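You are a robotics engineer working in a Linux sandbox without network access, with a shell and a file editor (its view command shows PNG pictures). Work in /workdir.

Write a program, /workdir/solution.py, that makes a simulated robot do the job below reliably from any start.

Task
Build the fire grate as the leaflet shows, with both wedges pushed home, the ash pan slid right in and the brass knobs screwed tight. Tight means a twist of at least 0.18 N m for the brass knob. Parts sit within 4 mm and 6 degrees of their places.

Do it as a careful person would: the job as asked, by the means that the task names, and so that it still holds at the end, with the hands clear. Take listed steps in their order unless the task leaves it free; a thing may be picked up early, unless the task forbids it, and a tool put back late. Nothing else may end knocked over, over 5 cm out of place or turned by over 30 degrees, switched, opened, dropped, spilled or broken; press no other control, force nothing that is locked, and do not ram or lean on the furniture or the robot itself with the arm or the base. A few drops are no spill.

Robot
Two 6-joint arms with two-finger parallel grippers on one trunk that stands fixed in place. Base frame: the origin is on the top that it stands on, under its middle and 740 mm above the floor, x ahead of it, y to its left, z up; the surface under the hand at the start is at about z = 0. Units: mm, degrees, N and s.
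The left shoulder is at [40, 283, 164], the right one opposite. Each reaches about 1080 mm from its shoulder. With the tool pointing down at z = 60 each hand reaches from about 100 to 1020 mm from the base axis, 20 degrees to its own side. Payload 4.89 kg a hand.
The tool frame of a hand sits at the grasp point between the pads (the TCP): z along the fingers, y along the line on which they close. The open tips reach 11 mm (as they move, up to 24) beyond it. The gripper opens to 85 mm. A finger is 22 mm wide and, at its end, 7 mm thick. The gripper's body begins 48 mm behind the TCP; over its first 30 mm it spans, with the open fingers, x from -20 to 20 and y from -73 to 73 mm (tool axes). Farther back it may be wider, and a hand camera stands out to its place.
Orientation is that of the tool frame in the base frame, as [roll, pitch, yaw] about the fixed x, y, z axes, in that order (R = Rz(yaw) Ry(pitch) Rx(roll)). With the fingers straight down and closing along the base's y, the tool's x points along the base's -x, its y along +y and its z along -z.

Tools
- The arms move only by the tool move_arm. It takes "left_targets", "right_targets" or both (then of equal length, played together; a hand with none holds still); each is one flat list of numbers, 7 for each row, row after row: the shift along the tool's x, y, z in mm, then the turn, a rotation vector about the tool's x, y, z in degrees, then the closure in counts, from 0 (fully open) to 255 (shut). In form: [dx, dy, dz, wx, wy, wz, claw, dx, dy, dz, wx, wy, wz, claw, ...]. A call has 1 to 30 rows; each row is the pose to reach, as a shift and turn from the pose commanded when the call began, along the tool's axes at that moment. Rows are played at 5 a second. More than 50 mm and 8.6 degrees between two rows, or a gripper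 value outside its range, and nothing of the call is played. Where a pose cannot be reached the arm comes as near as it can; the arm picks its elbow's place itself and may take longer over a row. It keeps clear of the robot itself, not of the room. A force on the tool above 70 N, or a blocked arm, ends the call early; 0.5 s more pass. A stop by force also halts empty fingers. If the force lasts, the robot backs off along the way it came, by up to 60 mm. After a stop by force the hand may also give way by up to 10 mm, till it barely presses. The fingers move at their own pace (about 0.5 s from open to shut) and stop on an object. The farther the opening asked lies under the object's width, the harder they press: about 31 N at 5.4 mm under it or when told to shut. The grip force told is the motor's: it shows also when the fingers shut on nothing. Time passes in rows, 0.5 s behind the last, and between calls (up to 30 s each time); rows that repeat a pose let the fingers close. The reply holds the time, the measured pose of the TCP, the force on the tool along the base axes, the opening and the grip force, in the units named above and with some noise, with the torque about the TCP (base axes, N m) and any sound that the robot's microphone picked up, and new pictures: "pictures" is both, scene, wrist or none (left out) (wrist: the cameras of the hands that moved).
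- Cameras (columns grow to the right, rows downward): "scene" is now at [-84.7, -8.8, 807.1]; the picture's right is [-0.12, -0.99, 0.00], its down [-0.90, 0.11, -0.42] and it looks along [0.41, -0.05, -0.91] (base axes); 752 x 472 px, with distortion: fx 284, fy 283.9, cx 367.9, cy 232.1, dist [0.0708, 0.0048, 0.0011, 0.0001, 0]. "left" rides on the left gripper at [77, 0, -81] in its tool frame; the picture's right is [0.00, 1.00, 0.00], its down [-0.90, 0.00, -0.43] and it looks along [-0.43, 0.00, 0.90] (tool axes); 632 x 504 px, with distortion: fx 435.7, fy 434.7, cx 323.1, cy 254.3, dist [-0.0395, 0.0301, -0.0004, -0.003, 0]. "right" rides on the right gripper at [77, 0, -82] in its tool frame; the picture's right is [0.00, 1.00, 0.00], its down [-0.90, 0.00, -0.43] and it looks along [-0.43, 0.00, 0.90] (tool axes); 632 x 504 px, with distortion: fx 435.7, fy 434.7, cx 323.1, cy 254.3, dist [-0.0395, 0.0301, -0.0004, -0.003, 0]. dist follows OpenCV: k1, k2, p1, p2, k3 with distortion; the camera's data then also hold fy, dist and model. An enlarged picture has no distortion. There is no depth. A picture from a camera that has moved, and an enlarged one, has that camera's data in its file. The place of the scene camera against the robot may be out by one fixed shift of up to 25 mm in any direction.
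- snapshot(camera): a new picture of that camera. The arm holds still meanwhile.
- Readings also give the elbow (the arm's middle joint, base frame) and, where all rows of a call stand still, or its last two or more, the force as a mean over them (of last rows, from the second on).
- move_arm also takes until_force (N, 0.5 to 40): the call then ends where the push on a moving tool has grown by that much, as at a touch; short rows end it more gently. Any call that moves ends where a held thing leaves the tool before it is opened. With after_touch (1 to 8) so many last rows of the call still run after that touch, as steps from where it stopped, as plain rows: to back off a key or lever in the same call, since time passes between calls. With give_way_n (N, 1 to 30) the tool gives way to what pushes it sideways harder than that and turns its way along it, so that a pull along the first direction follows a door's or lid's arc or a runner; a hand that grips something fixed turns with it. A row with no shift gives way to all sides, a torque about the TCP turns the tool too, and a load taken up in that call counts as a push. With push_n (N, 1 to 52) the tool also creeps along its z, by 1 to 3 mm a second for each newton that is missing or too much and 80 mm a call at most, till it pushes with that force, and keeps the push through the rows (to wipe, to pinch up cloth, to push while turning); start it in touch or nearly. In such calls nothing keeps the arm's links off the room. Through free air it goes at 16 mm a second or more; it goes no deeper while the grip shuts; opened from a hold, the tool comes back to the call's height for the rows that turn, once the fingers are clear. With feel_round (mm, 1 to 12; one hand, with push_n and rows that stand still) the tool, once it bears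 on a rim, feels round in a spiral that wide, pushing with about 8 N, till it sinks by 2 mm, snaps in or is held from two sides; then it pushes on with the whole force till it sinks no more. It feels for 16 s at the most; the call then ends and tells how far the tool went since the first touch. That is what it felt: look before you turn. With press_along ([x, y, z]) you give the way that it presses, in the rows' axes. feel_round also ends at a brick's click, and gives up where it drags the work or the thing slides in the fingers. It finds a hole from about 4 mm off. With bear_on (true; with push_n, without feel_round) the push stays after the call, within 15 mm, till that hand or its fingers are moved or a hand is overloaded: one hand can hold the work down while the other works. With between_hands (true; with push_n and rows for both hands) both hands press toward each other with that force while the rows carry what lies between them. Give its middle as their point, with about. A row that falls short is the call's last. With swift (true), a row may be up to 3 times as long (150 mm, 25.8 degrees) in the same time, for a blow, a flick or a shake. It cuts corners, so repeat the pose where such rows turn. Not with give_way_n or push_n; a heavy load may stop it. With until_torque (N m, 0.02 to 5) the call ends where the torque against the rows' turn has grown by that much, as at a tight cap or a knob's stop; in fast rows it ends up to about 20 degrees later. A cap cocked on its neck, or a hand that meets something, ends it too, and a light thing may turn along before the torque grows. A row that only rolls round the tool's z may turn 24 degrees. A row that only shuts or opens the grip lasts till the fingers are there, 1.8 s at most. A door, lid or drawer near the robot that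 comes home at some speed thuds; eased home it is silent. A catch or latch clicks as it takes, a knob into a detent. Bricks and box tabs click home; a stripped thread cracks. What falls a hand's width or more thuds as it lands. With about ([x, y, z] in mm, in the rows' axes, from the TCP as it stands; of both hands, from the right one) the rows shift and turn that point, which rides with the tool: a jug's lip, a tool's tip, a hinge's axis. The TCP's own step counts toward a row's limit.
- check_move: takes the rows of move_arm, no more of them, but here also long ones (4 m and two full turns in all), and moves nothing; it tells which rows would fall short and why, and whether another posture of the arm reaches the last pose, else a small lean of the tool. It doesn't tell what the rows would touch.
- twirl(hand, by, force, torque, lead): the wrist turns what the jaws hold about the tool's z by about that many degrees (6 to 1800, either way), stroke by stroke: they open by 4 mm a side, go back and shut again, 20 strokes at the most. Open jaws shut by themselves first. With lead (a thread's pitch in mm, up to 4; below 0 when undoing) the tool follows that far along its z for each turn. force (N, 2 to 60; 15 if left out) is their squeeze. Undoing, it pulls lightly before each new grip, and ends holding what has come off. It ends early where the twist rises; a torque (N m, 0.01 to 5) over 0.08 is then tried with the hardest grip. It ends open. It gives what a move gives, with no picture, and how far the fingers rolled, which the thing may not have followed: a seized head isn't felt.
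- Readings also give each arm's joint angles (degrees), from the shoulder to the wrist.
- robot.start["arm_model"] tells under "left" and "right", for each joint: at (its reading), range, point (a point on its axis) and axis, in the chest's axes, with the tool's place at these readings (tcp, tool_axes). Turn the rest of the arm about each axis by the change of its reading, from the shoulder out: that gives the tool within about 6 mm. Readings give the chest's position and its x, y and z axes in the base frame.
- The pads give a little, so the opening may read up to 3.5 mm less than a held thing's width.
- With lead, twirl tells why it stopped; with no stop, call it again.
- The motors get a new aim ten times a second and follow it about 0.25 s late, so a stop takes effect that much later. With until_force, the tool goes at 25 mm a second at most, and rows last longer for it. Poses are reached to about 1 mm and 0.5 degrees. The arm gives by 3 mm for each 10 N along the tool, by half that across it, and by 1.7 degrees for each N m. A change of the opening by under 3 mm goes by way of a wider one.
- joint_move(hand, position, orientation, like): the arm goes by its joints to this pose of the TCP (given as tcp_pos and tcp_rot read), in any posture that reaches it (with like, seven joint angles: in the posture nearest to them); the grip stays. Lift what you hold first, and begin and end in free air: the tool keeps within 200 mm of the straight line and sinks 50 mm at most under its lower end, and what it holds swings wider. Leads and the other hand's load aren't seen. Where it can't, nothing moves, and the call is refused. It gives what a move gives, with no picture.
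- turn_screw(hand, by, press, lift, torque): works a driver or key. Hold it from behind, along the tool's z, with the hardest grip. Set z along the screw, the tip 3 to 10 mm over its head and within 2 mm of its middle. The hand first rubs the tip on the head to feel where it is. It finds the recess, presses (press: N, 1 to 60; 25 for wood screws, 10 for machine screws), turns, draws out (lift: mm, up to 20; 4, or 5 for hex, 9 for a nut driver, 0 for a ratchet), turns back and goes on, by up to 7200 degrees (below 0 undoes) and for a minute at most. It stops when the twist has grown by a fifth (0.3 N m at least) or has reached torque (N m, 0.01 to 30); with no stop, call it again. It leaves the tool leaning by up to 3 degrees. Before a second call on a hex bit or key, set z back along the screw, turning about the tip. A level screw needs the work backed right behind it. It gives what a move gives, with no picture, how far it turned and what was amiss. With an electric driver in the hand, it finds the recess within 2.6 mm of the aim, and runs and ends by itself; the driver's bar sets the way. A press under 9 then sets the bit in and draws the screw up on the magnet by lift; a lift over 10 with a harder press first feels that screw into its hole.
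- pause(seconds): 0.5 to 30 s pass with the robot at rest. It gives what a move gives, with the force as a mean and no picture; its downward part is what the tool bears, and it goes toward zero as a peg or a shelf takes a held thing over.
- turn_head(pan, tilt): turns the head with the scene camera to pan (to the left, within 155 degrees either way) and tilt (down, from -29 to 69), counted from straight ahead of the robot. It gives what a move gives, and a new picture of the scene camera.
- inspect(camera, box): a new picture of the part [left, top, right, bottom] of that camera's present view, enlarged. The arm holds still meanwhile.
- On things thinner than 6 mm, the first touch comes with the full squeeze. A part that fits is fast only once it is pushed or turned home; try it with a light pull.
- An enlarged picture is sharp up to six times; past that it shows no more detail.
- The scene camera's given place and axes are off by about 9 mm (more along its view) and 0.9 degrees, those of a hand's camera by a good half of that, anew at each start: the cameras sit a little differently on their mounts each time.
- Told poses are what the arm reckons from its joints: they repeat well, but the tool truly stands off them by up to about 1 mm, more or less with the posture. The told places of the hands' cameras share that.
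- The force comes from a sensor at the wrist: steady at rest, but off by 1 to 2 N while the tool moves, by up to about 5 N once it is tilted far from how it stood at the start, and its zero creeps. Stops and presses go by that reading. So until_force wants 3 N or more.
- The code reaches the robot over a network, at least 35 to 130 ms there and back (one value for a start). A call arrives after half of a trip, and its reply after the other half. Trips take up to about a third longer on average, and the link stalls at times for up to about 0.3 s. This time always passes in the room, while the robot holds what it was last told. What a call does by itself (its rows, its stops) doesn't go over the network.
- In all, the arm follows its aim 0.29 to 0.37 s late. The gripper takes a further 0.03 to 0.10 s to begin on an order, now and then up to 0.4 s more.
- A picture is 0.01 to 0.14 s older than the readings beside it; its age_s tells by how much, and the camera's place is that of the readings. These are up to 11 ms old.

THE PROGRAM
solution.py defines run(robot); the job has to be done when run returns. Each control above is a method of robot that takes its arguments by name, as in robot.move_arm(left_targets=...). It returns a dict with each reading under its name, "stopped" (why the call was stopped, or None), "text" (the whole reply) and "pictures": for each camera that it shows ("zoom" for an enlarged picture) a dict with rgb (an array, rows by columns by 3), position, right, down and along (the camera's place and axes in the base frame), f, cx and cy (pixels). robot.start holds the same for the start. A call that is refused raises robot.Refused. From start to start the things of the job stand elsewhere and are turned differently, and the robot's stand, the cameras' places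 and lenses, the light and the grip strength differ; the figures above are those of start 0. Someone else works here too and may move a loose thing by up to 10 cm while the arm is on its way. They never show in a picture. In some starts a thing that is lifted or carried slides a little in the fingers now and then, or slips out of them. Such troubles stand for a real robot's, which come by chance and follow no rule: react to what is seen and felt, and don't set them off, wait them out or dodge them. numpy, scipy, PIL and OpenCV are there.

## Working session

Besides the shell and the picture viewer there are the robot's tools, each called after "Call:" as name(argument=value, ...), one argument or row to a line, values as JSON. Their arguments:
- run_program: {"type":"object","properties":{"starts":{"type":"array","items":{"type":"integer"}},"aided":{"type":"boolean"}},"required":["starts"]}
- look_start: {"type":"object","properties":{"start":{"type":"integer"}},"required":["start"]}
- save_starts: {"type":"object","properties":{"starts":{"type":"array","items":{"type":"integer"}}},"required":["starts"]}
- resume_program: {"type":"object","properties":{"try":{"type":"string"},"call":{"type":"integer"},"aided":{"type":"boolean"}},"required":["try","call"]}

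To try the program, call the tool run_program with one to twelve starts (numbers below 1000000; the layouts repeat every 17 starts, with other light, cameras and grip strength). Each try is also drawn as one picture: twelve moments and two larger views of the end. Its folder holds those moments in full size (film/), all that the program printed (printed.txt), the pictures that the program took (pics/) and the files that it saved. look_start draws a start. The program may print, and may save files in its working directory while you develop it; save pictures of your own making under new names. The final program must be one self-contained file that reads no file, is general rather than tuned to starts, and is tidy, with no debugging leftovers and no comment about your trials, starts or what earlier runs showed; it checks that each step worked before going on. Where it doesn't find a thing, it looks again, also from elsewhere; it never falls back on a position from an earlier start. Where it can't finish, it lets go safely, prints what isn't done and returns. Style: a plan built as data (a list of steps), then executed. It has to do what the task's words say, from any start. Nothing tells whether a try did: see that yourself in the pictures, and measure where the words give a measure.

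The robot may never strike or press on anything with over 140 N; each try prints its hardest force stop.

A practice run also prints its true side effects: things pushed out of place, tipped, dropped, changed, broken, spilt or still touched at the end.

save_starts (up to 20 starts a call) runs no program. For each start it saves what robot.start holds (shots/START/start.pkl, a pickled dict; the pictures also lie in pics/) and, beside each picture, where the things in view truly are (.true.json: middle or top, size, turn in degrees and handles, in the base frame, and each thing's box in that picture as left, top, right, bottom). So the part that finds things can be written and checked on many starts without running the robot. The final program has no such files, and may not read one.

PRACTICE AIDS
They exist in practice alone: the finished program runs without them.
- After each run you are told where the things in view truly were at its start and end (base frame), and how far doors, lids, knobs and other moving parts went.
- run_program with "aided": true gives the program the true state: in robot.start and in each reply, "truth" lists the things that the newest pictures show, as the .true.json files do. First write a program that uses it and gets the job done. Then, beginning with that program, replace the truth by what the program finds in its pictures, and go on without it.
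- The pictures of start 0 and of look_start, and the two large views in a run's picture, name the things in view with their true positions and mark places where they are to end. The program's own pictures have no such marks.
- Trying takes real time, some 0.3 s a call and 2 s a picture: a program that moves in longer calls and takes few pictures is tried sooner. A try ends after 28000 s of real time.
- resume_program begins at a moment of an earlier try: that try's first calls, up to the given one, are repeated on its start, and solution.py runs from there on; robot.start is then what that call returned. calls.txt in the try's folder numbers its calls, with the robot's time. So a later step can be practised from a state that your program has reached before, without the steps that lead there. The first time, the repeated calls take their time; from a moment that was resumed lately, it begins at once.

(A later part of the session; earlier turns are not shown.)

Call:
run_program(
  starts=[1],
  aided=true,
)

```text
start 1: the program crashed; ended at 408 s after 186 calls; force stops 0; side effects: grate bar is still touched; picture: runs/009_start1/film.png
truly, at the start (base frame, mm): grate frame middle [354.0, 19.0, 44.0], turned -101.0 degrees; grate bar middle [251.0, 471.0, 20.0], turned 163.0 degrees; grate bar middle [261.0, 396.0, 20.0], turned -7.0 degrees; grate bar middle [232.0, 329.0, 20.0], turned 3.0 degrees; grate bar middle [134.0, 288.0, 20.0], turned -3.0 degrees; grate bar middle [200.0, 252.0, 20.0], turned -3.0 degrees; grate bar middle [154.0, 204.0, 20.0], turned -3.0 degrees; grate bar middle [146.0, 30.0, 20.0], turned 124.0 degrees; flat keeper middle [265.0, -320.0, 4.0], turned -90.0 degrees; bright wedge middle [317.0, -221.0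, 9.0], turned 125.0 degrees; front post middle [395.0, -356.0, 69.0], turned -90.0 degrees; bright wedge middle [336.0, -316.0, 9.0], turned 124.0 degrees; front post middle [395.0, -414.0, 69.0], turned -90.0 degrees; plain rail middle [205.0, -315.0, 6.0], turned 92.0 degrees; twisted rail middle [105.0, -226.0, 6.0], turned -107.0 degrees; arched fireback middle [465.0, -310.0, 54.0], turned -90.0 degrees
truly, at the end (base frame, mm): grate frame middle [352.0, 8.0, 44.0], turned -101.0 degrees; grate bar middle [346.0, -54.0, 63.0], turned -11.0 degrees; grate bar middle [371.0, -87.0, 69.0], turned -8.0 degrees; grate bar middle [375.0, 99.0, 63.0], turned -11.0 degrees; grate bar middle [134.0, 288.0, 20.0], turned -3.0 degrees; grate bar middle [340.0, -20.0, 93.0], turned -11.0 degrees; grate bar middle [362.0, 38.0, 63.0], turned -11.0 degrees; grate bar middle [368.0, 69.0, 63.0], turned 169.0 degrees; flat keeper middle [265.0, -320.0, 4.0], turned -90.0 degrees; bright wedge middle [317.0, -221.0, 9.0], turned 125.0 degrees; front post middle [395.0, -356.0, 69.0], turned -90.0 degrees; bright wedge middle [336.0, -316.0, 9.0], turned 124.0 degrees; front post middle [395.0, -414.0, 69.0], turned -90.0 degrees; plain rail middle [205.0, -315.0, 6.0], turned 92.0 degrees; twisted rail middle [105.0, -226.0, 6.0], turned -107.0 degrees; arched fireback middle [465.0, -310.0, 54.0], turned -90.0 degrees
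[ 0.2 -0.5 -2.5] M [ 5.  6. -4.] w 12.0
      [173] the left tool went since the first touch: [-1.7, 1.1, 0.0] stopped in row 3 (left hand): it sank and bears again, or is held from two sides; the commanded pose is now the measured one
     felt 173 [ 2.9  0.7 -0.7  0.2  0.2  0.4] F [ 0.3 -1.   0.1] M [ 1. 15. -1.] w 12.0
     grip 176 0.96 [ 1.8 -0.  -2.9 -0.1 -5.9 -0.4] frame [ 0.2 -0.  -0. ] [-0.  -0.4  0.5]
     entry 177 [ 0.7  0.2 -0.1  0.2  0.  -0. ] F [ 0.7 -1.1 -2.2] M [ 8.  9. -9.] w 12.0
      [178] stopped in row 5 (left hand): the force on the tool changed by as much as was asked; the commanded pose now lies on the row's line, as far along as the tool got
     in 178 [ 2.7 -0.1 -4.6  0.1  0.  -0.1] F [ 1.2 -0.4  0.8] M [ 5. 20. -3.] w 12.0
      [179] the left tool went since the first touch: [1.5, 0.4, 0.0] stopped in row 3 (left hand): it sank and bears again, or is held from two sides; the commanded pose is now the measured one
     felt 179 [ 1.5  0.6 -5.1  1.3  0.   0.5] F [ 0.5 -1.9 -0.5] M [ 9. 15.  3.] w 12.0
     grip 182 0.9 [-0.7 -0.1 -0.3  0.1 -6.6  0.2] frame [ 1.5 -0.1 -0. ] [ 0.4 -0.6  2.5]
     entry 183 [-0.5  0.5 -0.2 -0.3  0.   0.1] F [ 0.9 -1.3 -2.2] M [ 10.  12. -11.] w 12.0
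      [184] stopped in row 5 (left hand): the force on the tool changed by as much as was asked; the commanded pose now lies on the row's line, as far along as the tool got
     in 184 [ 4.6  0.  -5.5 -0.3 -0.1  0. ] F [ 0.1 -0.1 -3. ] M [ 7. 10. -6.] w 12.0
      [185] the left tool went since the first touch: [0.0, 1.5, 0.0] stopped in row 3 (left hand): it sank and bears again, or is held from two sides; the commanded pose is now the measured one
     felt 185 [ 3.1  1.5 -3.4  0.4  0.4  0.7] F [ 0.6 -2.1 -0.7] M [15. 29. -6.] w 12.0
Traceback (most recent call last):
  File "solution.py", line 1558, in run
    checkpoint(job, i); job.perform(PLAN[i])
                        ~~~~~~~~~~~^^^^^^^^^
  File "solution.py", line 1481, in perform
    step.method(self, move, way)
    ~~~~~~~~~~~^^^^^^^^^^^^^^^^^
  File "solution.py", line 1369, in set_in
    self.lower(move, way)
    ~~~~~~~~~~^^^^^^^^^^^
  File "solution.py", line 1366, in lower
    raise Trouble(f"the {move.part.kind} does not go in")
<run_path>.Trouble: the bar does not go in
```

```bash
cd /workdir; ls; wc -l src/*; cat mk.sh; ls runs; ls runs/009_start1 | head -80
```

```text
ba.py
cal.pkl
dims.py
fitdims.py
meas.py
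mk.sh
mont.py
mount12.pkl
off.py
pics
runs
shots
solution.py
src
start0
t.py
t_find.py
tile.py
v
  142 src/a_geom.py
  101 src/b_shape.py
  117 src/c_parts.py
  253 src/d_view.py
  142 src/e_find.py
  258 src/f_rig.py
   90 src/g_survey.py
  150 src/h_plan.py
  255 src/i_job.py
   26 src/x1.py
   47 src/x2.py
   32 src/x3.py
   31 src/x4.py
   32 src/x5.py
   10 src/x6.py
   80 src/x_explore_base.py
   74 src/x_old_view.py
   51 src/y_dev.py
 1891 total
#!/bin/bash
# usage: mk.sh [checkpoint|-] [last step]
cd /workdir; R=None; [ -n "$1" ] && [ "$1" != - ] && R="'/workdir/$1'"
(cat src/[a-w]_*.py src/y_dev.py; echo "RESUME, LAST = $R, ${2:-99}") > solution.py; python3 -c "exec(open('solution.py').read())"
002_start12
003_start12
004_start12
005_start12
006_start0
006_start4
006_start6
006_start7
007_start6
008_start6
009_start1
calls.txt
ck00.pkl
ck01.pkl
ck02.pkl
ck03.pkl
ck04.pkl
ck05.pkl
film
film.png
o0053_look.jpg
o0060_grip.jpg
o0067_seat.jpg
o0069_look.jpg
o0076_grip.jpg
o0082_grip.jpg
o0088_grip.jpg
o0094_grip.jpg
o0102_seat.jpg
o0105_look.jpg
o0112_grip.jpg
o0119_seat.jpg
o0122_look.jpg
o0130_grip.jpg
o0137_seat.jpg
o0140_look.jpg
o0147_grip.jpg
o0154_seat.jpg
o0157_look.jpg
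o0164_grip.jpg
o0170_grip.jpg
o0176_grip.jpg
o0182_grip.jpg
pics
printed.txt
solution.py
```

```bash
cd /workdir; cat src/a_geom.py src/b_shape.py src/c_parts.py
```

```text
import math
from collections import namedtuple
from functools import cached_property, lru_cache
from itertools import product

import cv2
import numpy as np
from scipy.optimize import least_squares
from scipy.spatial import ConvexHull
from scipy.spatial.distance import cdist
from scipy.spatial.transform import Rotation

# ---------------------------------------------------------------------------
# Poses (4 x 4 matrices, mm) and arm kinematics (degrees)
# ---------------------------------------------------------------------------

X, Y, Z = np.eye(3)
HANDS = ("left", "right")


def pose(p=(0, 0, 0), R=None):
    T = np.eye(4)
    T[:3, 3] = p
    if R is not None:
        T[:3, :3] = R
    return T


def shift(x=0.0, y=0.0, z=0.0):
    return pose((x, y, z))


def turn(axis, degrees):
    return pose(R=cv2.Rodrigues(np.asarray(axis, float) * math.radians(degrees))[0])


def flat(x, y, yaw, z=0.0):
    return shift(x, y, z) @ turn(Z, yaw)


def inv(T):
    return pose(-T[:3, :3].T @ T[:3, 3], T[:3, :3].T)


def carry(T, points):
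    return np.asarray(points, float) @ T[:3, :3].T + T[:3, 3]


def twist(v):
    """The pose for a shift (mm) and a rotation vector (degrees)."""
    return pose(v[:3], cv2.Rodrigues(np.radians(np.asarray(v[3:6], float)))[0])


def untwist(T):
    return np.r_[T[:3, 3], Rotation.from_matrix(T[:3, :3]).as_rotvec(degrees=True)]


def gap(A, B):
    """Distance and angle between two poses."""
    v = untwist(inv(A) @ B)
    return np.linalg.norm(v[:3]), np.linalg.norm(v[3:])


def unit(v):
    return np.asarray(v, float) / np.linalg.norm(v)


def wrap(a):
    return (a + 180.0) % 360.0 - 180.0


def heading(v):
    return math.degrees(math.atan2(v[1], v[0]))


DOWN = pose(R=np.diag([-1.0, 1.0, -1.0]))
MIRROR = np.diag([1.0, -1.0, 1.0, 1.0])
JOINT_LOW = np.array([-170.0, -95.0, 2.0, -66.0, -170.0, -175.0])
JOINT_HIGH = np.array([170.0, 112.0, 159.0, 273.0, 170.0, 175.0])
UPPER_ARM, FOREARM, WRIST_SIDE, WRIST_AHEAD, WRIST_TO_TCP = 425.0, 392.0, 134.0, 100.0, 242.0
# Base, shoulder, upper arm, elbow, forearm and the three wrist links: how many balls, and their radius.
LINKS = ((5, 68), (4, 63), (11, 58), (4, 63), (12, 48), (5, 46), (4, 46), (4, 44))
BALL_LINKS = np.repeat(np.arange(len(LINKS)), [count for count, _ in LINKS])
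BALL_RADII = np.array([LINKS[link][1] for link in BALL_LINKS], float)
BALL_WEIGHTS = np.vstack([np.linspace(*np.eye(9)[i:i + 2], count) for i, (count, _) in enumerate(LINKS)])


class Kinematics:
    """Elbow-up kinematics of one arm; the left arm is the right one mirrored."""

    def __init__(self, hand, root):
        self.root = np.asarray(root, float)
        self.mirror = MIRROR if hand == "left" else np.eye(4)

    def polar(self, T):
        """A tool pose as swing, reach, height, pitch, fifth and sixth joint; None if too near."""
        L = self.mirror @ pose(-self.root) @ T @ self.mirror
        wrist = L[:3, 3] - WRIST_TO_TCP * L[:3, 2]
        square = wrist[0] ** 2 + wrist[1] ** 2 - WRIST_SIDE ** 2
        if square < 1.0:
            return None
        reach = math.sqrt(square)
        swing = wrap(heading(wrist) - heading((reach, WRIST_SIDE)))
        L = turn(Z, -swing) @ L
        z = L[:3, 2]
        pitch = heading((-z[2], -z[0]))
        fifth = 90.0 - math.degrees(math.asin(np.clip(z[1], -1, 1)))
        rest = turn(X, fifth - 90.0) @ turn(Y, -pitch) @ L
        return np.array([swing, reach, wrist[2], pitch, fifth, -heading(-rest[:3, 0])])

    def from_polar(self, c):
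        swing, reach, height, pitch, fifth, sixth = c
        L = (turn(Z, swing) @ shift(reach, WRIST_SIDE, height) @ turn(Y, pitch) @ turn(X, 90.0 - fifth)
             @ turn(Z, -sixth) @ DOWN @ shift(z=WRIST_TO_TCP))
        return pose(self.root) @ self.mirror @ L @ self.mirror

    def joints(self, T):
        """The joint angles for a tool pose, or None if it is out of reach."""
        c = self.polar(T)
        if c is None:
            return None
        swing, reach, height, pitch, fifth, sixth = c
        a = reach - WRIST_AHEAD * math.cos(math.radians(pitch))
        b = height + WRIST_AHEAD * math.sin(math.radians(pitch))
        cosine = (a * a + b * b - UPPER_ARM ** 2 - FOREARM ** 2) / (2 * UPPER_ARM * FOREARM)
        if abs(cosine) > 1:
            return None
        elbow = math.acos(cosine)
        shoulder = heading((b, a)) - heading((UPPER_ARM + FOREARM * cosine, FOREARM * math.sin(elbow)))
        elbow = math.degrees(elbow)
        q = np.array([swing, shoulder, elbow, shoulder + elbow - pitch, fifth, sixth])
        return q if np.all(q > JOINT_LOW) and np.all(q < JOINT_HIGH) else None

    def balls(self, q, T):
        """The links as a chain of balls (x, y, z, radius), in the order of LINKS."""
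        shoulder, forearm = math.radians(q[1]), math.radians(q[1] + q[2])
        elbow = UPPER_ARM * np.array([math.sin(shoulder), 0, math.cos(shoulder)])
        wrist = elbow + FOREARM * np.array([math.sin(forearm), 0, math.cos(forearm)])
        knots = carry(pose(self.root) @ self.mirror @ turn(Z, q[0]),
                      [-150 * Z, 10 * Z, 160 * Y, elbow + 160 * Y, elbow + 20 * Y, wrist, wrist + 146 * Y])
        knots = np.r_[knots, carry(T, [-(WRIST_TO_TCP + 12) * Z, -150 * Z])]
        return np.c_[BALL_WEIGHTS @ knots, BALL_RADII]


# ---------------------------------------------------------------------------
# Shapes: unions of convex solids, with sample points along their edges
# ---------------------------------------------------------------------------

def box(x0, x1, y0, y1, z0, z1):
    return np.array([(x, y, z) for x in (x0, x1) for y in (y0, y1) for z in (z0, z1)], float)


def stack(*levels):
    """A solid through centred rectangles, each given as (z, half length, half width)."""
    return np.array([(i * a, j * b, z) for z, a, b in levels for i in (-1, 1) for j in (-1, 1)], float)


def lathe(*levels, sides=24):
    """A round solid through circles, each given as (z, radius)."""
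    angles = np.arange(sides) * 2 * math.pi / sides
    return np.array([(r * math.cos(a), r * math.sin(a), z) for z, r in levels for a in angles])


def plate(outline, half):
    """An outline in x and z, given a thickness along y."""
    return np.array([(x, y, z) for x, z in outline for y in (-half, half)], float)


def eye(radius, hole, corners, z0, z1):
    """A round boss with a regular hole that is 2 * hole across its flats."""
    step = 2 * math.pi / corners
    solids = []
    for k in range(corners):
        rim = [(radius, (k - 0.5 + i * corners / 24) * step) for i in range(24 // corners + 1)]
        rim += [(hole / math.cos(step / 2), (k + i) * step) for i in (-0.5, 0.5)]
        solids.append(np.array([(r * math.cos(a), r * math.sin(a), z) for r, a in rim for z in (z0, z1)]))
    return solids


def moved(solids, x=0.0, y=0.0, z=0.0):
    return [s + (x, y, z) for s in solids]


def both_sides(solids, axis=0):
    return solids + [s * (1 - 2 * np.eye(3)[axis]) for s in solids]


BALL = lathe((-0.97, 0.4), (-0.4, 0.97), (0.4, 0.97), (0.97, 0.4), sides=8)


class Shape:
    def __init__(self, solids, spacing=3.0):
        self.solids = solids
        self.corners = np.vstack(solids)
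        self.middle = (self.corners.min(0) + self.corners.max(0)) / 2
        self.half = self.corners.max(0) - self.middle
        self.radius = np.linalg.norm(self.corners - self.middle, axis=1).max()
        planes, samples = [], []
        for solid in solids:
            hull = ConvexHull(solid)
            planes.append(np.unique(hull.equations.round(5), axis=0))
            for face, neighbours in enumerate(hull.neighbors):
                for k, other in enumerate(neighbours):
                    n1, n2 = hull.equations[face, :3], hull.equations[other, :3]
                    if other > face and n1 @ n2 < 0.9995:
                        a, b = solid[np.delete(hull.simplices[face], k)]
                        count = max(1, round(np.linalg.norm(b - a) / spacing))
                        samples += [(a + (b - a) * (i + 0.5) / count, unit(b - a), n1, n2) for i in range(count)]
        self.planes = np.vstack(planes)
        self.first_plane = np.cumsum([0] + [len(p) for p in planes[:-1]])
        p, tangent, n1, n2 = np.array(samples).transpose(1, 0, 2)
        cosine = np.sum(n1 * n2, 1, keepdims=True)
        open_air = np.ones(len(p), bool)
        for n, m in ((n1, n2), (n2, n1)):
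            into_face = (cosine * n - m) / np.sqrt(1 - cosine ** 2)
            open_air &= self.distance(p + 0.2 * into_face + 0.05 * n) > 0
        self.points, self.tangents, self.n1, self.n2 = p[open_air], tangent[open_air], n1[open_air], n2[open_air]
        self.sharp = cosine[open_air, 0] < 0.85
        self.cloud = np.r_[self.points, self.corners]

    def distance(self, points):
        """Roughly how far points lie outside the shape; negative inside."""
        heights = points @ self.planes[:, :3].T + self.planes[:, 3]
        return np.maximum.reduceat(heights, self.first_plane, axis=1).min(1)

    def nearest(self, points, limit):
        """The least distance to any of the points, if under the limit."""
        points = points[np.all(np.abs(points - self.middle) < self.half + limit, 1)]
        return min(limit, self.distance(points).min()) if len(points) else limit

    def hides(self, points, viewer, swell):
        """Which points the shape hides from a viewer; all in the shape's own axes."""
        rays = viewer - points
        along = np.clip(np.sum((self.middle - points) * rays, 1) / np.sum(rays * rays, 1), 0, 1)
        hidden = np.linalg.norm(points + along[:, None] * rays - self.middle, axis=1) < self.radius + 2 * abs(swell)
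        if hidden.any():
            height = points[hidden] @ self.planes[:, :3].T + self.planes[:, 3] - swell
            rise = rays[hidden] @ self.planes[:, :3].T + 1e-9
            t = -height / rise
            enter = np.maximum.reduceat(np.where(rise < 0, t, 0), self.first_plane, axis=1).clip(0)
            leave = np.minimum.reduceat(np.where(rise > 0, t, 1), self.first_plane, axis=1).clip(None, 1)
            hidden[hidden] = ((enter < leave) & (leave < 1)).any(1)
        return hidden


# ---------------------------------------------------------------------------
# The kit. The frame's x runs across the grate and its y from front to back.
# ---------------------------------------------------------------------------

SIDE, FRONT, SLOT, NOTCH = 122.0, -97.0, 93.0, 31.0


def frame_solids():
    lug = [stack((48, 5.8, 6.8), (65.2, 5.8, 6.8)), stack((77.2, 5.8, 6.8), (81, 5.8, 6.8), (87, 2.9, 3.5)),
           *both_sides([box(-5.8, 5.8, 3.4, 6.8, 65.2, 77.2)], 1)]
    cheek = np.array([(x, y, z) for x in (94.3, 113.8) for y, z in ((2, 40), (6.8, 40), (6.8, 82), (5, 82), (2, 75.5))])
    slot = [*both_sides([cheek], 1), box(94.3, 113.8, -6.8, 6.8, 34.4, 40),
            plate([(105.5, 40), (113.8, 40), (113.8, 81), (110, 81), (105.5, 72)], 2)]
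    side = [box(109, 135.5, -90, 99.8, 0, 7.5), box(116.6, 127.5, -87, 86.3, 34.2, 48),
            box(114.3, 129.8, 86.3, 99.8, 7.5, 48), *moved(lug, SIDE), *moved(slot, y=SLOT),
            *moved(eye(13.3, 6.3, 4, 0, 55.8), SIDE, FRONT)]
    tooth = stack((47.8, 8.9, 4.8), (52, 8.9, 4.8), (56, 6.1, 4.8))
    bearer = [box(-116.6, 116.6, -4.8, 4.8, 34.6, 47.8)] + [tooth + X * (i - 3.5) * NOTCH for i in range(8)]
    return both_sides(side) + both_sides(moved(bearer, y=45), 1) + [box(-109, 109, 72.2, 79.8, 0.5, 8)]


def bar_solids():
    cuts = [[(54.6, 5), (52.8, 14.6)], [(65.7, 8.9), (60, 16.7)], [(73.1, 18.7), (64.7, 22.8)],
            [(79.3, 37.3), (70.4, 39.9)]]
    half = [plate(a + b, 5.9) for a, b in zip(cuts, cuts[1:])]
    half.append(plate([(27.5, 0), (36.7, 0), (39.2, 2), (39.2, 5), (27.5, 5)], 5.9))
    return both_sides(half) + [stack((5, 54.6, 5.9), (14.6, 52.8, 5.9))]


def keeper_solids():
    end = [box(128.8, 141.6, -11.3, 11.3, 0, 8), *both_sides([box(115, 128.8, 7.8, 11.3, 0, 8)], 1)]
    return both_sides(end) + [box(-115, 115, -11.3, 11.3, 0, 8)]


def fireback_solids():
    half = [(103, 0), (105, 4), (105, 60.6), (101, 68.6), (93, 74.8), (75, 82.2), (55, 87.1), (35, 90), (12, 91.6)]
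    return [plate(half + [(-x, z) for x, z in half], 1.4)]


def pan_solids():
    outer, inner = ([(97.6 * i + r * math.cos(a), 51.6 * j + r * math.sin(a))
                     for k, (i, j) in enumerate(((1, 1), (-1, 1), (-1, -1), (1, -1)))
                     for a in np.radians(90 * k + np.arange(0, 91, 30))] for r in (8, 6.5))
    section = (outer, 12), (outer, 23.8), (inner, 23.8), (inner, 0.3)
    walls = [np.array([(*ring[k], z) for k in (i - 1, i) for ring, z in section]) for i in range(len(outer))]
    return walls + [np.array([(*p, z) for p in inner for z in (0.3, 2)]), box(-5.5, 5.5, -96, -59, 10, 18.5),
                    lathe((1, 10.8), (24.6, 10.8), (26.6, 8.3)) - 96 * Y]


def holder_solids(half_length, height):
    return [box(-half_length, half_length, -16, 16, 0, height), box(-half_length - 22, half_length + 22, -12, 12, 0, 3)]


SHAPES = {kind: Shape(solids, spacing) for kind, solids, spacing in (
    ("frame", frame_solids(), 3.0),
    ("bar", bar_solids(), 3.0),
    ("keeper", keeper_solids(), 3.0),
    ("wedge", [box(-6.8, 6.8, -6.7, 6.7, 0, 17.8), plate([(6.8, 0), (6.8, 12.4), (48.5, 6.6), (48.5, 0)], 2.6)], 1.5),
    ("fireback", fireback_solids(), 3.0),
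    ("pan", pan_solids(), 4.0),
    ("post", [stack((0, 4, 4), (4, 5.8, 5.8), (104.2, 5.8, 5.8), (107.8, 4.3, 4.3)),
              lathe((54, 9), (58, 11.3), (61.8, 11.4)), lathe((107, 2.9), (128, 2.9), (129, 2.1), sides=16)], 2.0),
    ("plain rail", both_sides(moved(eye(13, 6.8, 4, 0, 12), SIDE)) + [box(-111, 111, -5.7, 5.7, 0.5, 11)], 3.0),
    ("twisted rail", both_sides(moved(eye(10.9, 3.7, 12, 0, 12), SIDE)) + [box(-113, 113, -4.6, 4.6, 1.4, 10.6)], 3.0),
    ("knob", [lathe((0, 8.9), (5.2, 8.9), (7.2, 6.9)),
              lathe(*[(20.4 - 14 * math.cos(a), 14 * math.sin(a)) for a in np.radians(np.arange(25, 180, 15))],
                    sides=16)], 3.0),
    ("fireback holder", holder_solids(60, 31), 3.0),
    ("post holder", holder_solids(48, 30), 3.0),
    ("table", [box(-400, 400, -600, 600, -30, 0)], 20.0),
    ("leaflet", [plate([(-2, 0), (148, 265), (152, 0)], 210)], 10.0),
    ("mast", [lathe((0, 54), (80, 54), sides=12) - 5 * X, box(-120, 80, -28, 28, 76, 116),
              np.r_[lathe((100, 24), sides=8), lathe((750, 24), sides=8) - 200 * X]], 10.0),
)}


def finger_reach(opening):
    """How far the finger tips stand out beyond the TCP."""
    return math.sqrt(57.15 ** 2 - (opening / 2 - 5) ** 2) - 32.5


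@lru_cache(maxsize=None)
def gripper_shape(opening):
    h, tip = opening / 2, finger_reach(opening)
    knuckle = max(h + 34, 67)
    sections = [(7.5, h, h + 13.5, tip - 33), (14.5, h, h + 32, tip - 43), (18, h / 2, h + 37, tip - 52),
                (21, 0, knuckle, -64), (21, 0, knuckle, -78), (21, 0, 38, -100)]
    link = np.array([(i * x, y, z) for x, y0, y1, z in sections for i in (-1, 1) for y in (y0, y1)])
    finger = [box(-11, 11, h, h + 6.5, tip - 37.5, tip), box(-7.5, 7.5, h, h + 13.5, tip - 37.5, tip - 6), link]
    body = [stack((-48, 21, 40), (-78, 30, 40), (-104, 38, 30)), lathe((-104, 39), (-142, 39), sides=8),
            box(-56, -30, -22, 22, -126, -84), box(64, 102, -17, 17, -122, -80), box(30, 80, -17, 17, -142, -110)]
    return Shape(both_sides(finger, 1) + body, 12.0)


class Body:
    """Something with a pose, which may ride on another body."""

    def __init__(self, kind, local, on=None):
        self.kind, self.local, self.on = kind, local, on
        self.shape = SHAPES.get(kind)

    @property
    def T(self):
        return self.local if self.on is None else self.on.T @ self.local

    def put(self, T, on=None):
        self.local, self.on = T if on is None else inv(on.T) @ T, on

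    @property
    def middle(self):
        return carry(self.T, self.shape.middle)

    @property
    def lowest(self):
        return carry(self.T, self.shape.corners)[:, 2].min()
```

```bash
cd /workdir; cat src/d_view.py src/e_find.py
```

```text
# ---------------------------------------------------------------------------
# Pictures, and fitting bodies to their edges
# ---------------------------------------------------------------------------

DIRECTIONS = 8
UNSEEN = 255


def sample(image, uv):
    uv = np.asarray(uv, np.float32)
    return cv2.remap(image, uv[..., 0], uv[..., 1], cv2.INTER_LINEAR, borderMode=cv2.BORDER_REPLICATE)


def ramp(value, zero, one):
    return np.clip((value - zero) / (one - zero), 0, 1)


def thinned(count, most):
    return np.linspace(0, count - 1, min(count, most)).astype(int)


class View(Body):
    """An undistorted picture from a camera that sits at `mount` on a tool pose."""

    def __init__(self, picture, tool, mount, balls, grippers):
        super().__init__("view", np.eye(4))
        self.tool, self.mount, self.grippers = tool, mount, grippers
        self.focal = np.array([picture["f"], picture.get("fy", picture["f"])])
        self.centre = np.array([picture["cx"], picture["cy"]])
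        self.K = np.array([[self.focal[0], 0, self.centre[0]], [0, self.focal[1], self.centre[1]], [0, 0, 1]])
        self.rgb = np.ascontiguousarray(picture["rgb"])
        self.size = self.rgb.shape[1::-1]
        self.clear = np.ones(self.rgb.shape[:2], np.uint8)
        if picture.get("dist") is not None:
            maps = cv2.initUndistortRectifyMap(self.K, np.array(picture["dist"]), None, self.K, self.size, cv2.CV_32FC1)
            self.rgb = cv2.remap(self.rgb, *maps, cv2.INTER_CUBIC, borderMode=cv2.BORDER_REPLICATE)
            self.clear = cv2.remap(self.clear, *maps, cv2.INTER_NEAREST)
        cv2.rectangle(self.clear, (0, 0), (self.size[0] - 1, self.size[1] - 1), 0, 5)
        self.paint(self.clear, [ball[:3] + BALL * (ball[3] + 5) for ball in balls], np.eye(4), 0)

    @property
    def T(self):
        return self.tool @ self.mount.local @ self.local

    def pixels(self, local):
        return local[..., :2] / np.maximum(local[..., 2:], 5.0) * self.focal + self.centre

    def project(self, points):
        return self.pixels(carry(inv(self.T), points))

    def cells(self, uv):
        uv = np.clip(uv + 0.5, 0, np.subtract(self.size, 1)).astype(int)
        return uv[..., 1], uv[..., 0]

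    def paint(self, mask, solids, T, value):
        L = inv(self.T) @ T
        for solid in solids:
            local = carry(L, solid)
            if local[:, 2].max() > 20:
                cv2.fillConvexPoly(mask, cv2.convexHull(self.pixels(local).round().astype(np.int32)), value)

    @cached_property
    def image(self):
        """Smoothed, on a scale on which grain is about even."""
        return cv2.GaussianBlur(2 * np.sqrt(self.rgb.astype(np.float32) + 10), (0, 0), 0.8)

    @cached_property
    def grain(self):
        return max(0.12, float(np.median(np.linalg.norm(self.image[::3, 2::3] - self.image[::3, :-2:3], axis=2))))

    @cached_property
    def edge_distance(self):
        """For each direction, how far each pixel is from an edge that runs across it."""
        dx, dy = (cv2.Sobel(self.image, cv2.CV_32F, *order) * (10 / self.grain) for order in ((1, 0), (0, 1)))
        channel = np.hypot(dx, dy).argmax(2)[..., None]
        dx, dy = (np.take_along_axis(d, channel, 2)[..., 0] for d in (dx, dy))
        edges = cv2.Canny(dx.astype(np.int16), dy.astype(np.int16), 100, 200, L2gradient=True) > 0
        angle = np.arctan2(dy, dx)
        maps = np.array([cv2.distanceTransform(np.uint8(~(edges & (np.abs(np.sin(angle - a)) < 0.4))), cv2.DIST_L2, 3)
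                         for a in np.arange(DIRECTIONS, dtype=np.float32) * math.pi / DIRECTIONS])
        return np.where(self.clear, maps.clip(0, UNSEEN - 1).round(), UNSEEN).astype(np.uint8)

    def nearest_edges(self, uv, normal, reach):
        """For each point, the offset in pixels to the likeliest edge along its normal, and a weight up to 1."""
        line = uv[:, None] + np.arange(-reach - 2, reach + 3)[None, :, None] * normal[:, None]
        side = normal[:, None, ::-1] * (1.5, -1.5)
        profile = sum(sample(self.image, line + k * side) for k in (-1, 0, 1)) / 3
        strength = np.linalg.norm(profile[:, 2:] - profile[:, :-2], axis=2)
        before, here, after = strength[:, :-2], strength[:, 1:-1], strength[:, 2:]
        offsets = np.arange(-reach, reach + 1)
        merit = np.where((here >= before) & (here > after), here, 0) * np.exp(-(offsets / reach) ** 2)
        best = np.arange(len(uv)), merit.argmax(1)
        a, b, c = before[best], here[best], after[best]
        offset = offsets[best[1]] + np.clip((c - a) / (2 * np.maximum(2 * b - a - c, 1e-6)), -0.5, 0.5)
        return offset, np.where(merit[best] > 0, ramp(b, 2.5 * self.grain, 2.5 * self.grain + 2), 0)


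class Sight:
    """The edge points of one body that nothing hides in one view."""

    def __init__(self, view, body, screens=(), most=400):
        self.view, self.body, shape = view, body, body.shape
        viewer = carry(inv(body.T), view.T[:3, 3])
        front1, front2 = (np.sum((viewer - shape.points) * n, 1) > 0 for n in (shape.n1, shape.n2))
        i = np.flatnonzero((front1 != front2) | (front1 & shape.sharp))
        i = i[np.all(np.abs(view.project(carry(body.T, shape.points[i])) / view.size - 0.5) < 0.6, 1)]
        i = i[thinned(len(i), 2 * most)]
        i = i[~shape.hides(shape.points[i] + 0.1 * (shape.n1[i] + shape.n2[i]), viewer, 0.0)]
        for other in [*screens, *view.grippers]:
            if other is not body and len(i):
                L = inv(other.T) @ body.T
                swell = 1.5 if other.kind == "gripper" else 0.3
                i = i[~other.shape.hides(carry(L, shape.points[i]), carry(L, viewer), swell)]
        self.points, self.tangents = shape.points[i], shape.tangents[i]
        beside = self.points + 0.1 * (shape.n1[i] + shape.n2[i])
        self.outline = (front1 != front2)[i] & ~shape.hides(beside, 2 * beside - viewer, 0.0)

    @property
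    def L(self):
        return inv(self.view.T) @ self.body.T

    def project(self):
        """Pixels, their normals, pixels per mm, and which points can be used."""
        L = self.L
        local = carry(L, self.points)
        uv = self.view.pixels(local)
        along = self.view.pixels(local + self.tangents @ L[:3, :3].T) - uv
        length = np.linalg.norm(along, axis=1) + 1e-9
        scale = self.view.focal[0] / np.maximum(local[:, 2], 20)
        usable = (self.view.clear[self.view.cells(uv)] > 0) & (local[:, 2] > 20) & (length > 0.3 * scale)
        return uv, along[:, ::-1] * (1, -1) / length[:, None], np.median(scale), usable

    def matches(self):
        """How many outline points lie on an edge of the picture, and how many could."""
        uv, normal, scale, usable = self.project()
        usable &= self.outline
        offset, weight = self.view.nearest_edges(uv, normal, round(1.5 + scale))
        return np.sum(usable & (weight > 0.15) & (np.abs(offset) < 0.8 + 0.7 * scale)), usable.sum()


def sights_of(views, bodies, screens=()):
    sights = [Sight(view, body, screens) for view in views for body in bodies]
    return [s for s in sights if s.outline.sum() >= 5]


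def support(sights):
    """The share of the outline that the pictures bear out."""
    hits, total = np.sum([(0, 4)] + [s.matches() for s in sights], 0)
    return hits / total


class Slack:
    """Lets a body's pose vary along and about the given axes (a pose in the body's own axes)."""

    def __init__(self, body, amounts, axes=np.eye(4)):
        self.body, self.amounts = body, np.asarray(amounts, float)
        self.before, self.after = body.local @ axes, inv(axes)

    def apply(self, x):
        self.body.local = self.before @ twist(x * self.amounts) @ self.after


def sliding(body, mm, degrees):
    """Slack for a body that stands on something level."""
    return Slack(body, (mm, mm, 0, 0, 0, degrees), inv(body.T) @ pose(body.middle))


def adjust(sights, slacks, reaches=(2.5, 1.5, 1.0, 0.8)):
    """Least-squares fit to the edges that lie within each reach (mm); slack amounts are standard deviations."""
    x = np.zeros((len(slacks), 6))
    free = [(i, k) for i, slack in enumerate(slacks) for k in np.flatnonzero(slack.amounts)]
    where = tuple(np.transpose(free))
    for reach in reaches:
        nudged = []
        for i, k in free:
            slacks[i].apply(x[i] + 0.01 * np.eye(6)[k])
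            nudged.append([s.L for s in sights])
            slacks[i].apply(x[i])
        H, g = np.eye(len(free)), -x[where]
        for s, poses in zip(sights, zip(*nudged)):
            uv, normal, scale, usable = s.project()
            offset, weight = s.view.nearest_edges(uv, normal, max(2, round(reach * scale)))
            weight *= usable * np.where(s.outline, 1, 0.4) / (1 + (offset / (0.4 * reach * scale + 0.3)) ** 2) ** 2
            weight /= 1 + (0.4 * scale) ** 2
            J, L = np.zeros((len(free), len(uv))), s.L
            for row, other in zip(J, poses):
                if not np.array_equal(other, L):
                    row[:] = 100 * np.sum((s.view.pixels(carry(other, s.points)) - uv) * normal, 1)
            H += (J * weight) @ J.T
            g += J @ (weight * offset)
        x[where] += np.linalg.solve(H, g)
        for slack, value in zip(slacks, x):
            slack.apply(value)


def scan(sights, slack, tolerance, count=600):
    """Random coarse-to-fine search within a slack, for when a body is too far off for `adjust`."""
    rng = np.random.default_rng(0)
    axes = slack.body.T @ inv(slack.after)
    probes = []
    for s in sights:
        i = np.flatnonzero(s.outline)
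        i = i[thinned(len(i), 90)]
        probes.append((s.view, carry(inv(axes) @ s.body.T, np.r_[s.points[i], s.points[i] + s.tangents[i]])))

    def merit(x):
        v = x * slack.amounts
        R, total = Rotation.from_rotvec(v[:, 3:], degrees=True).as_matrix(), np.zeros(len(x))
        for view, points in probes:
            L = inv(view.T) @ axes
            local = points @ (L[:3, :3] @ R).transpose(0, 2, 1) + carry(L, v[:, :3])[:, None]
            uv, ahead = np.split(view.pixels(local), 2, axis=1)
            du, dv = (ahead - uv).transpose(2, 0, 1)
            direction = np.rint(np.arctan2(-du, dv) * DIRECTIONS / math.pi).astype(int) % DIRECTIONS
            distance = view.edge_distance[(direction, *view.cells(uv))]
            width = 1 + tolerance * view.focal[0] / np.maximum(local[:, :uv.shape[1], 2], 50)
            total += np.where(distance == UNSEEN, 0.35, np.exp(-(distance / width) ** 2)).sum(1)
        return total * (1 - 0.01 * np.sum(x * x, 1))

    x = rng.uniform(-1, 1, (count, 6)) * (slack.amounts > 0)
    x[0] = 0
    travel = slack.amounts * np.repeat([1, math.radians(slack.body.shape.radius)], 3)
    while True:
        scores = np.concatenate([merit(chunk) for chunk in np.array_split(x, len(x) // 2000 + 1)])
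        best = x[np.argsort(-scores)[:15]]
        if tolerance < 0.8:
            return slack.apply(best[0])
        spread = np.minimum(0.5, 0.7 * tolerance / (travel + 1e-9)) * (travel > 0)
        x = np.r_[best, (np.repeat(best, 20, 0) + rng.normal(size=(300, 6)) * spread).clip(-1, 1)]
        tolerance *= 0.6


def calibrate(views, frame):
    """Finds where the cameras sit on their mounts, and the frame, from views of it. Returns the poorest support."""
    marks, seen = box(-SIDE, SIDE, FRONT, SLOT, 0, 80), []
    for view in views:
        double = Body("frame", frame.T)
        scan(sights_of([view], [double]), Slack(double, (60, 60, 25, 0, 0, 5)), 7, 12000)
        adjust(sights_of([view], [double]), [Slack(double, (5, 5, 10, 1, 1, 2))], (5, 4, 3, 2, 1.5))
        seen.append(carry(inv(view.T) @ double.T, marks))
    slacks = [sliding(frame, 40, 5)] + [Slack(m, (12, 12, 12, 1, 1, 1)) for m in dict.fromkeys(v.mount for v in views)]

    def misfit(x):
        for slack, value in zip(slacks, x.reshape(-1, 6)):
            slack.apply(value)
        return np.r_[x, np.ravel([carry(v.T, p) - carry(frame.T, marks) for v, p in zip(views, seen)])]

    misfit(least_squares(misfit, np.zeros(6 * len(slacks)), loss="soft_l1").x)
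    slacks = [Slack(s.body, s.amounts / 2) for s in slacks] + [Slack(v, (0.3, 0.3, 0.3, 0, 0, 0.03)) for v in views]
    adjust(sights_of(views, [frame]), slacks, (3, 2, 1.5, 1, 0.8))
    return min(support(sights_of([view], [frame])) for view in views)


# ---------------------------------------------------------------------------
# Finding things on the table
# ---------------------------------------------------------------------------

BORNE_OUT = 0.58
CELL = 2.0
CHART_SIZE = (396, 596)
CARGO = {"fireback holder": [("fireback", shift(z=8))], "post holder": [("post", shift(x, 0, 4)) for x in (-29, 29)]}
RESTS = {"bar": [shift(z=5.9) @ turn(X, 90)], "wedge": [shift(z=6.7) @ turn(X, a) for a in (-90, 90)]}


def with_cargo(body):
    return [body] + [Body(kind, local, body) for kind, local in CARGO.get(body.kind, ())]


def spread_out(points, count):
    chosen, distance = [], np.full(len(points), np.inf)
    while len(chosen) < min(count, len(points)):
        chosen.append(points[distance.argmax()])
        distance = np.minimum(distance, np.linalg.norm(points - chosen[-1], axis=1))
    return np.array(chosen)


@lru_cache(maxsize=None)
def stencils(kind):
    """For each way that a thing can lie: its pose, points on its top, and points on the table around it."""
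    result = []
    for rest in [np.eye(4)] + RESTS.get(kind, []):
        group = with_cargo(Body(kind, rest))
        corners = np.vstack([carry(b.T, b.shape.corners) for b in group])
        step = 1.0 + 0.012 * group[0].shape.radius
        axes = [np.arange(low, high, step) for low, high in zip(corners.min(0) - (9, 9, 0), corners.max(0) + 9)]
        grid = np.stack(np.meshgrid(*axes[:2], [0.0], indexing="ij"), -1)[:, :, 0]
        for z in np.arange(corners[:, 2].max() - 0.5, 0, -1.5):
            for body in group:
                bare = np.nonzero(grid[..., 2] == 0)
                grid[(*bare, 2)] = z * (body.shape.distance(carry(inv(body.T), grid[bare] + z * Z)) < step / 4)
        covered = grid[..., 2] > 0
        inward, outward = (step * cv2.distanceTransform(np.uint8(m), cv2.DIST_L2, 3) for m in (covered, ~covered))
        top = spread_out(grid[np.abs(inward - 5) < 3.1], 50)
        grid[..., 2] = cv2.dilate(grid[..., 2], np.ones((2 * round(8 / step) + 1,) * 2))
        around = spread_out(grid[np.abs(outward - 6.5) < 1.7], 50)
        centre = np.r_[top[np.linalg.norm(top - top.mean(0), axis=1).argmin(), :2], 0]
        result.append((pose(-centre) @ rest, top - centre, around - centre))
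    return result


class Chart:
    """Where, by several views, something other than the bare table or a known body is seen."""

    def __init__(self, views, table, known):
        self.views, self.known, self.maps = views, list(known), []
        self.T = table.T @ shift(*-np.multiply(CHART_SIZE, CELL / 2))
        for view in views:
            free = self.uncovered(view, self.known)
            if free.sum() > 500:
                light = np.log(self.from_above(view, view.image ** 2 / 4 - 8) + 1e-3)
                hue, level = light[..., ::2] - light[..., 1:2], light[..., 1]
                odd_hue = np.linalg.norm(hue - np.median(hue[free], 0), axis=2)
                table_level = np.minimum(np.where(free, level, 0), np.percentile(level[free], 90))
                table_level = cv2.morphologyEx(np.float32(table_level), cv2.MORPH_CLOSE, np.ones((21, 21)))
                thing = np.maximum(ramp(odd_hue, 0.05, 0.12), ramp(table_level - level, 0.25, 0.6))
                self.maps.append((view, np.float32(np.dstack([thing * free, free]))))

    def from_above(self, view, image):
        L = (inv(view.T) @ self.T)[:3, [0, 1, 3]] * (CELL, CELL, 1)
        return cv2.warpPerspective(image, view.K @ L, CHART_SIZE, flags=cv2.INTER_LINEAR | cv2.WARP_INVERSE_MAP)

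    def uncovered(self, view, bodies):
        mask = view.clear.copy()
        for body in [*bodies, *view.grippers]:
            view.paint(mask, body.shape.solids, body.T, 0)
        return self.from_above(view, cv2.erode(mask, np.ones((5, 5)))) > 0

    def layer(self, z):
        """For each cell at a height, the share of views that see something along it."""
        total = np.zeros((*CHART_SIZE[::-1], 2), np.float32)
        for view, chart in self.maps:
            x, y, height = carry(inv(self.T), view.T[:3, 3])
            k = max(0.05, 1 - z / height)
            total += cv2.warpAffine(chart, np.array([[k, 0, (1 - k) * x / CELL], [0, k, (1 - k) * y / CELL]]), CHART_SIZE)
        return np.pad((total[..., 0] + 0.04) / (total[..., 1] + 0.1), 120, constant_values=0.4)

    def guesses(self, kind, count):
        """The poses at which a thing's stencil suits the chart best, with their scores."""
        layer = lru_cache(maxsize=None)(self.layer)
        width, found = layer(0).shape[1], []
        for rest, top, around in stencils(kind):
            points = np.r_[top, around]
            weights = np.r_[np.full(len(top), 1 / len(top)), np.full(len(around), -0.7 / len(around))]
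            heights = 5 * np.rint(points[:, 2] / 5)
            anchors = np.flatnonzero(layer(heights[np.abs(top[:, :2]).sum(1).argmin()]) > 0.45)
            best, best_yaw = np.zeros(len(anchors)), np.zeros(len(anchors))
            for yaw in np.arange(0, 360, 450 / SHAPES[kind].radius):
                offsets = np.rint(carry(turn(Z, yaw), points)[:, :2] / CELL).astype(int) @ (1, width)
                score = sum(w * layer(z).take(anchors + o) for w, z, o in zip(weights, heights, offsets))
                best_yaw[score > best] = yaw
                best = np.maximum(best, score)
            places = CELL * (np.c_[anchors % width, anchors // width] - 120)
            for _ in range(count):
                if len(best) and best.max() > 0.35:
                    i = best.argmax()
                    found.append((float(best[i]), self.T @ flat(*places[i], best_yaw[i]) @ rest))
                    best[np.linalg.norm(places - places[i], axis=1) < 20] = 0
        return sorted(found, key=lambda guess: -guess[0])

    def find(self, kind, wanted):
        """Up to `wanted` things of a kind that are not yet known, each followed by what it carries."""
        trials, sure = [], {}
        for score, T in self.guesses(kind, 6 * wanted + 6):
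            group = with_cargo(Body(kind, T))
            better = [body for body in sure if sure[body] > score + 0.12]
            if len(better) < wanted and len(trials) < 3 * wanted + 6 and not overlap(group[0], self.known + better):
                share = refit(self.views, group, self.known + group, 8, 12)
                trials.append((share + score / 2, share, group))
                if share > 0.7 and not overlap(group[0], sure):
                    sure[group[0]] = score
        found = []
        for merit, share, group in sorted(trials, key=lambda trial: -trial[0]):
            if share > BORNE_OUT and len(found) < wanted and not overlap(group[0], self.known):
                found.append(group)
                self.known += group
        print('   find', kind, [(round(s, 2), round(2 * (m - s), 2)) for m, s, g in trials if g in found], 'not', max([(round(s, 2), round(2 * (m - s), 2)) for m, s, g in trials if not overlap(g[0], self.known)], default=0))  #DBG
        for view, chart in self.maps:
            chart *= self.uncovered(view, sum(found, []))[..., None]
        return sum(found, [])


def overlap(body, others):
    points = carry(body.T, body.shape.points[::3])
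    return any(np.mean(other.shape.distance(carry(inv(other.T), points)) < 1.0) > 0.12 for other in others)


def refit(views, group, screens, mm, degrees):
    """Fits the first body of a group, which carries the others, where it stands. Returns the support."""
    body = group[0]
    scan(sights_of(views, group, screens), sliding(body, mm, degrees), 2.5)
    sights = sights_of(views, group, screens)
    adjust(sights, [sliding(body, 3, 5)])
    return float(support(sights))
```

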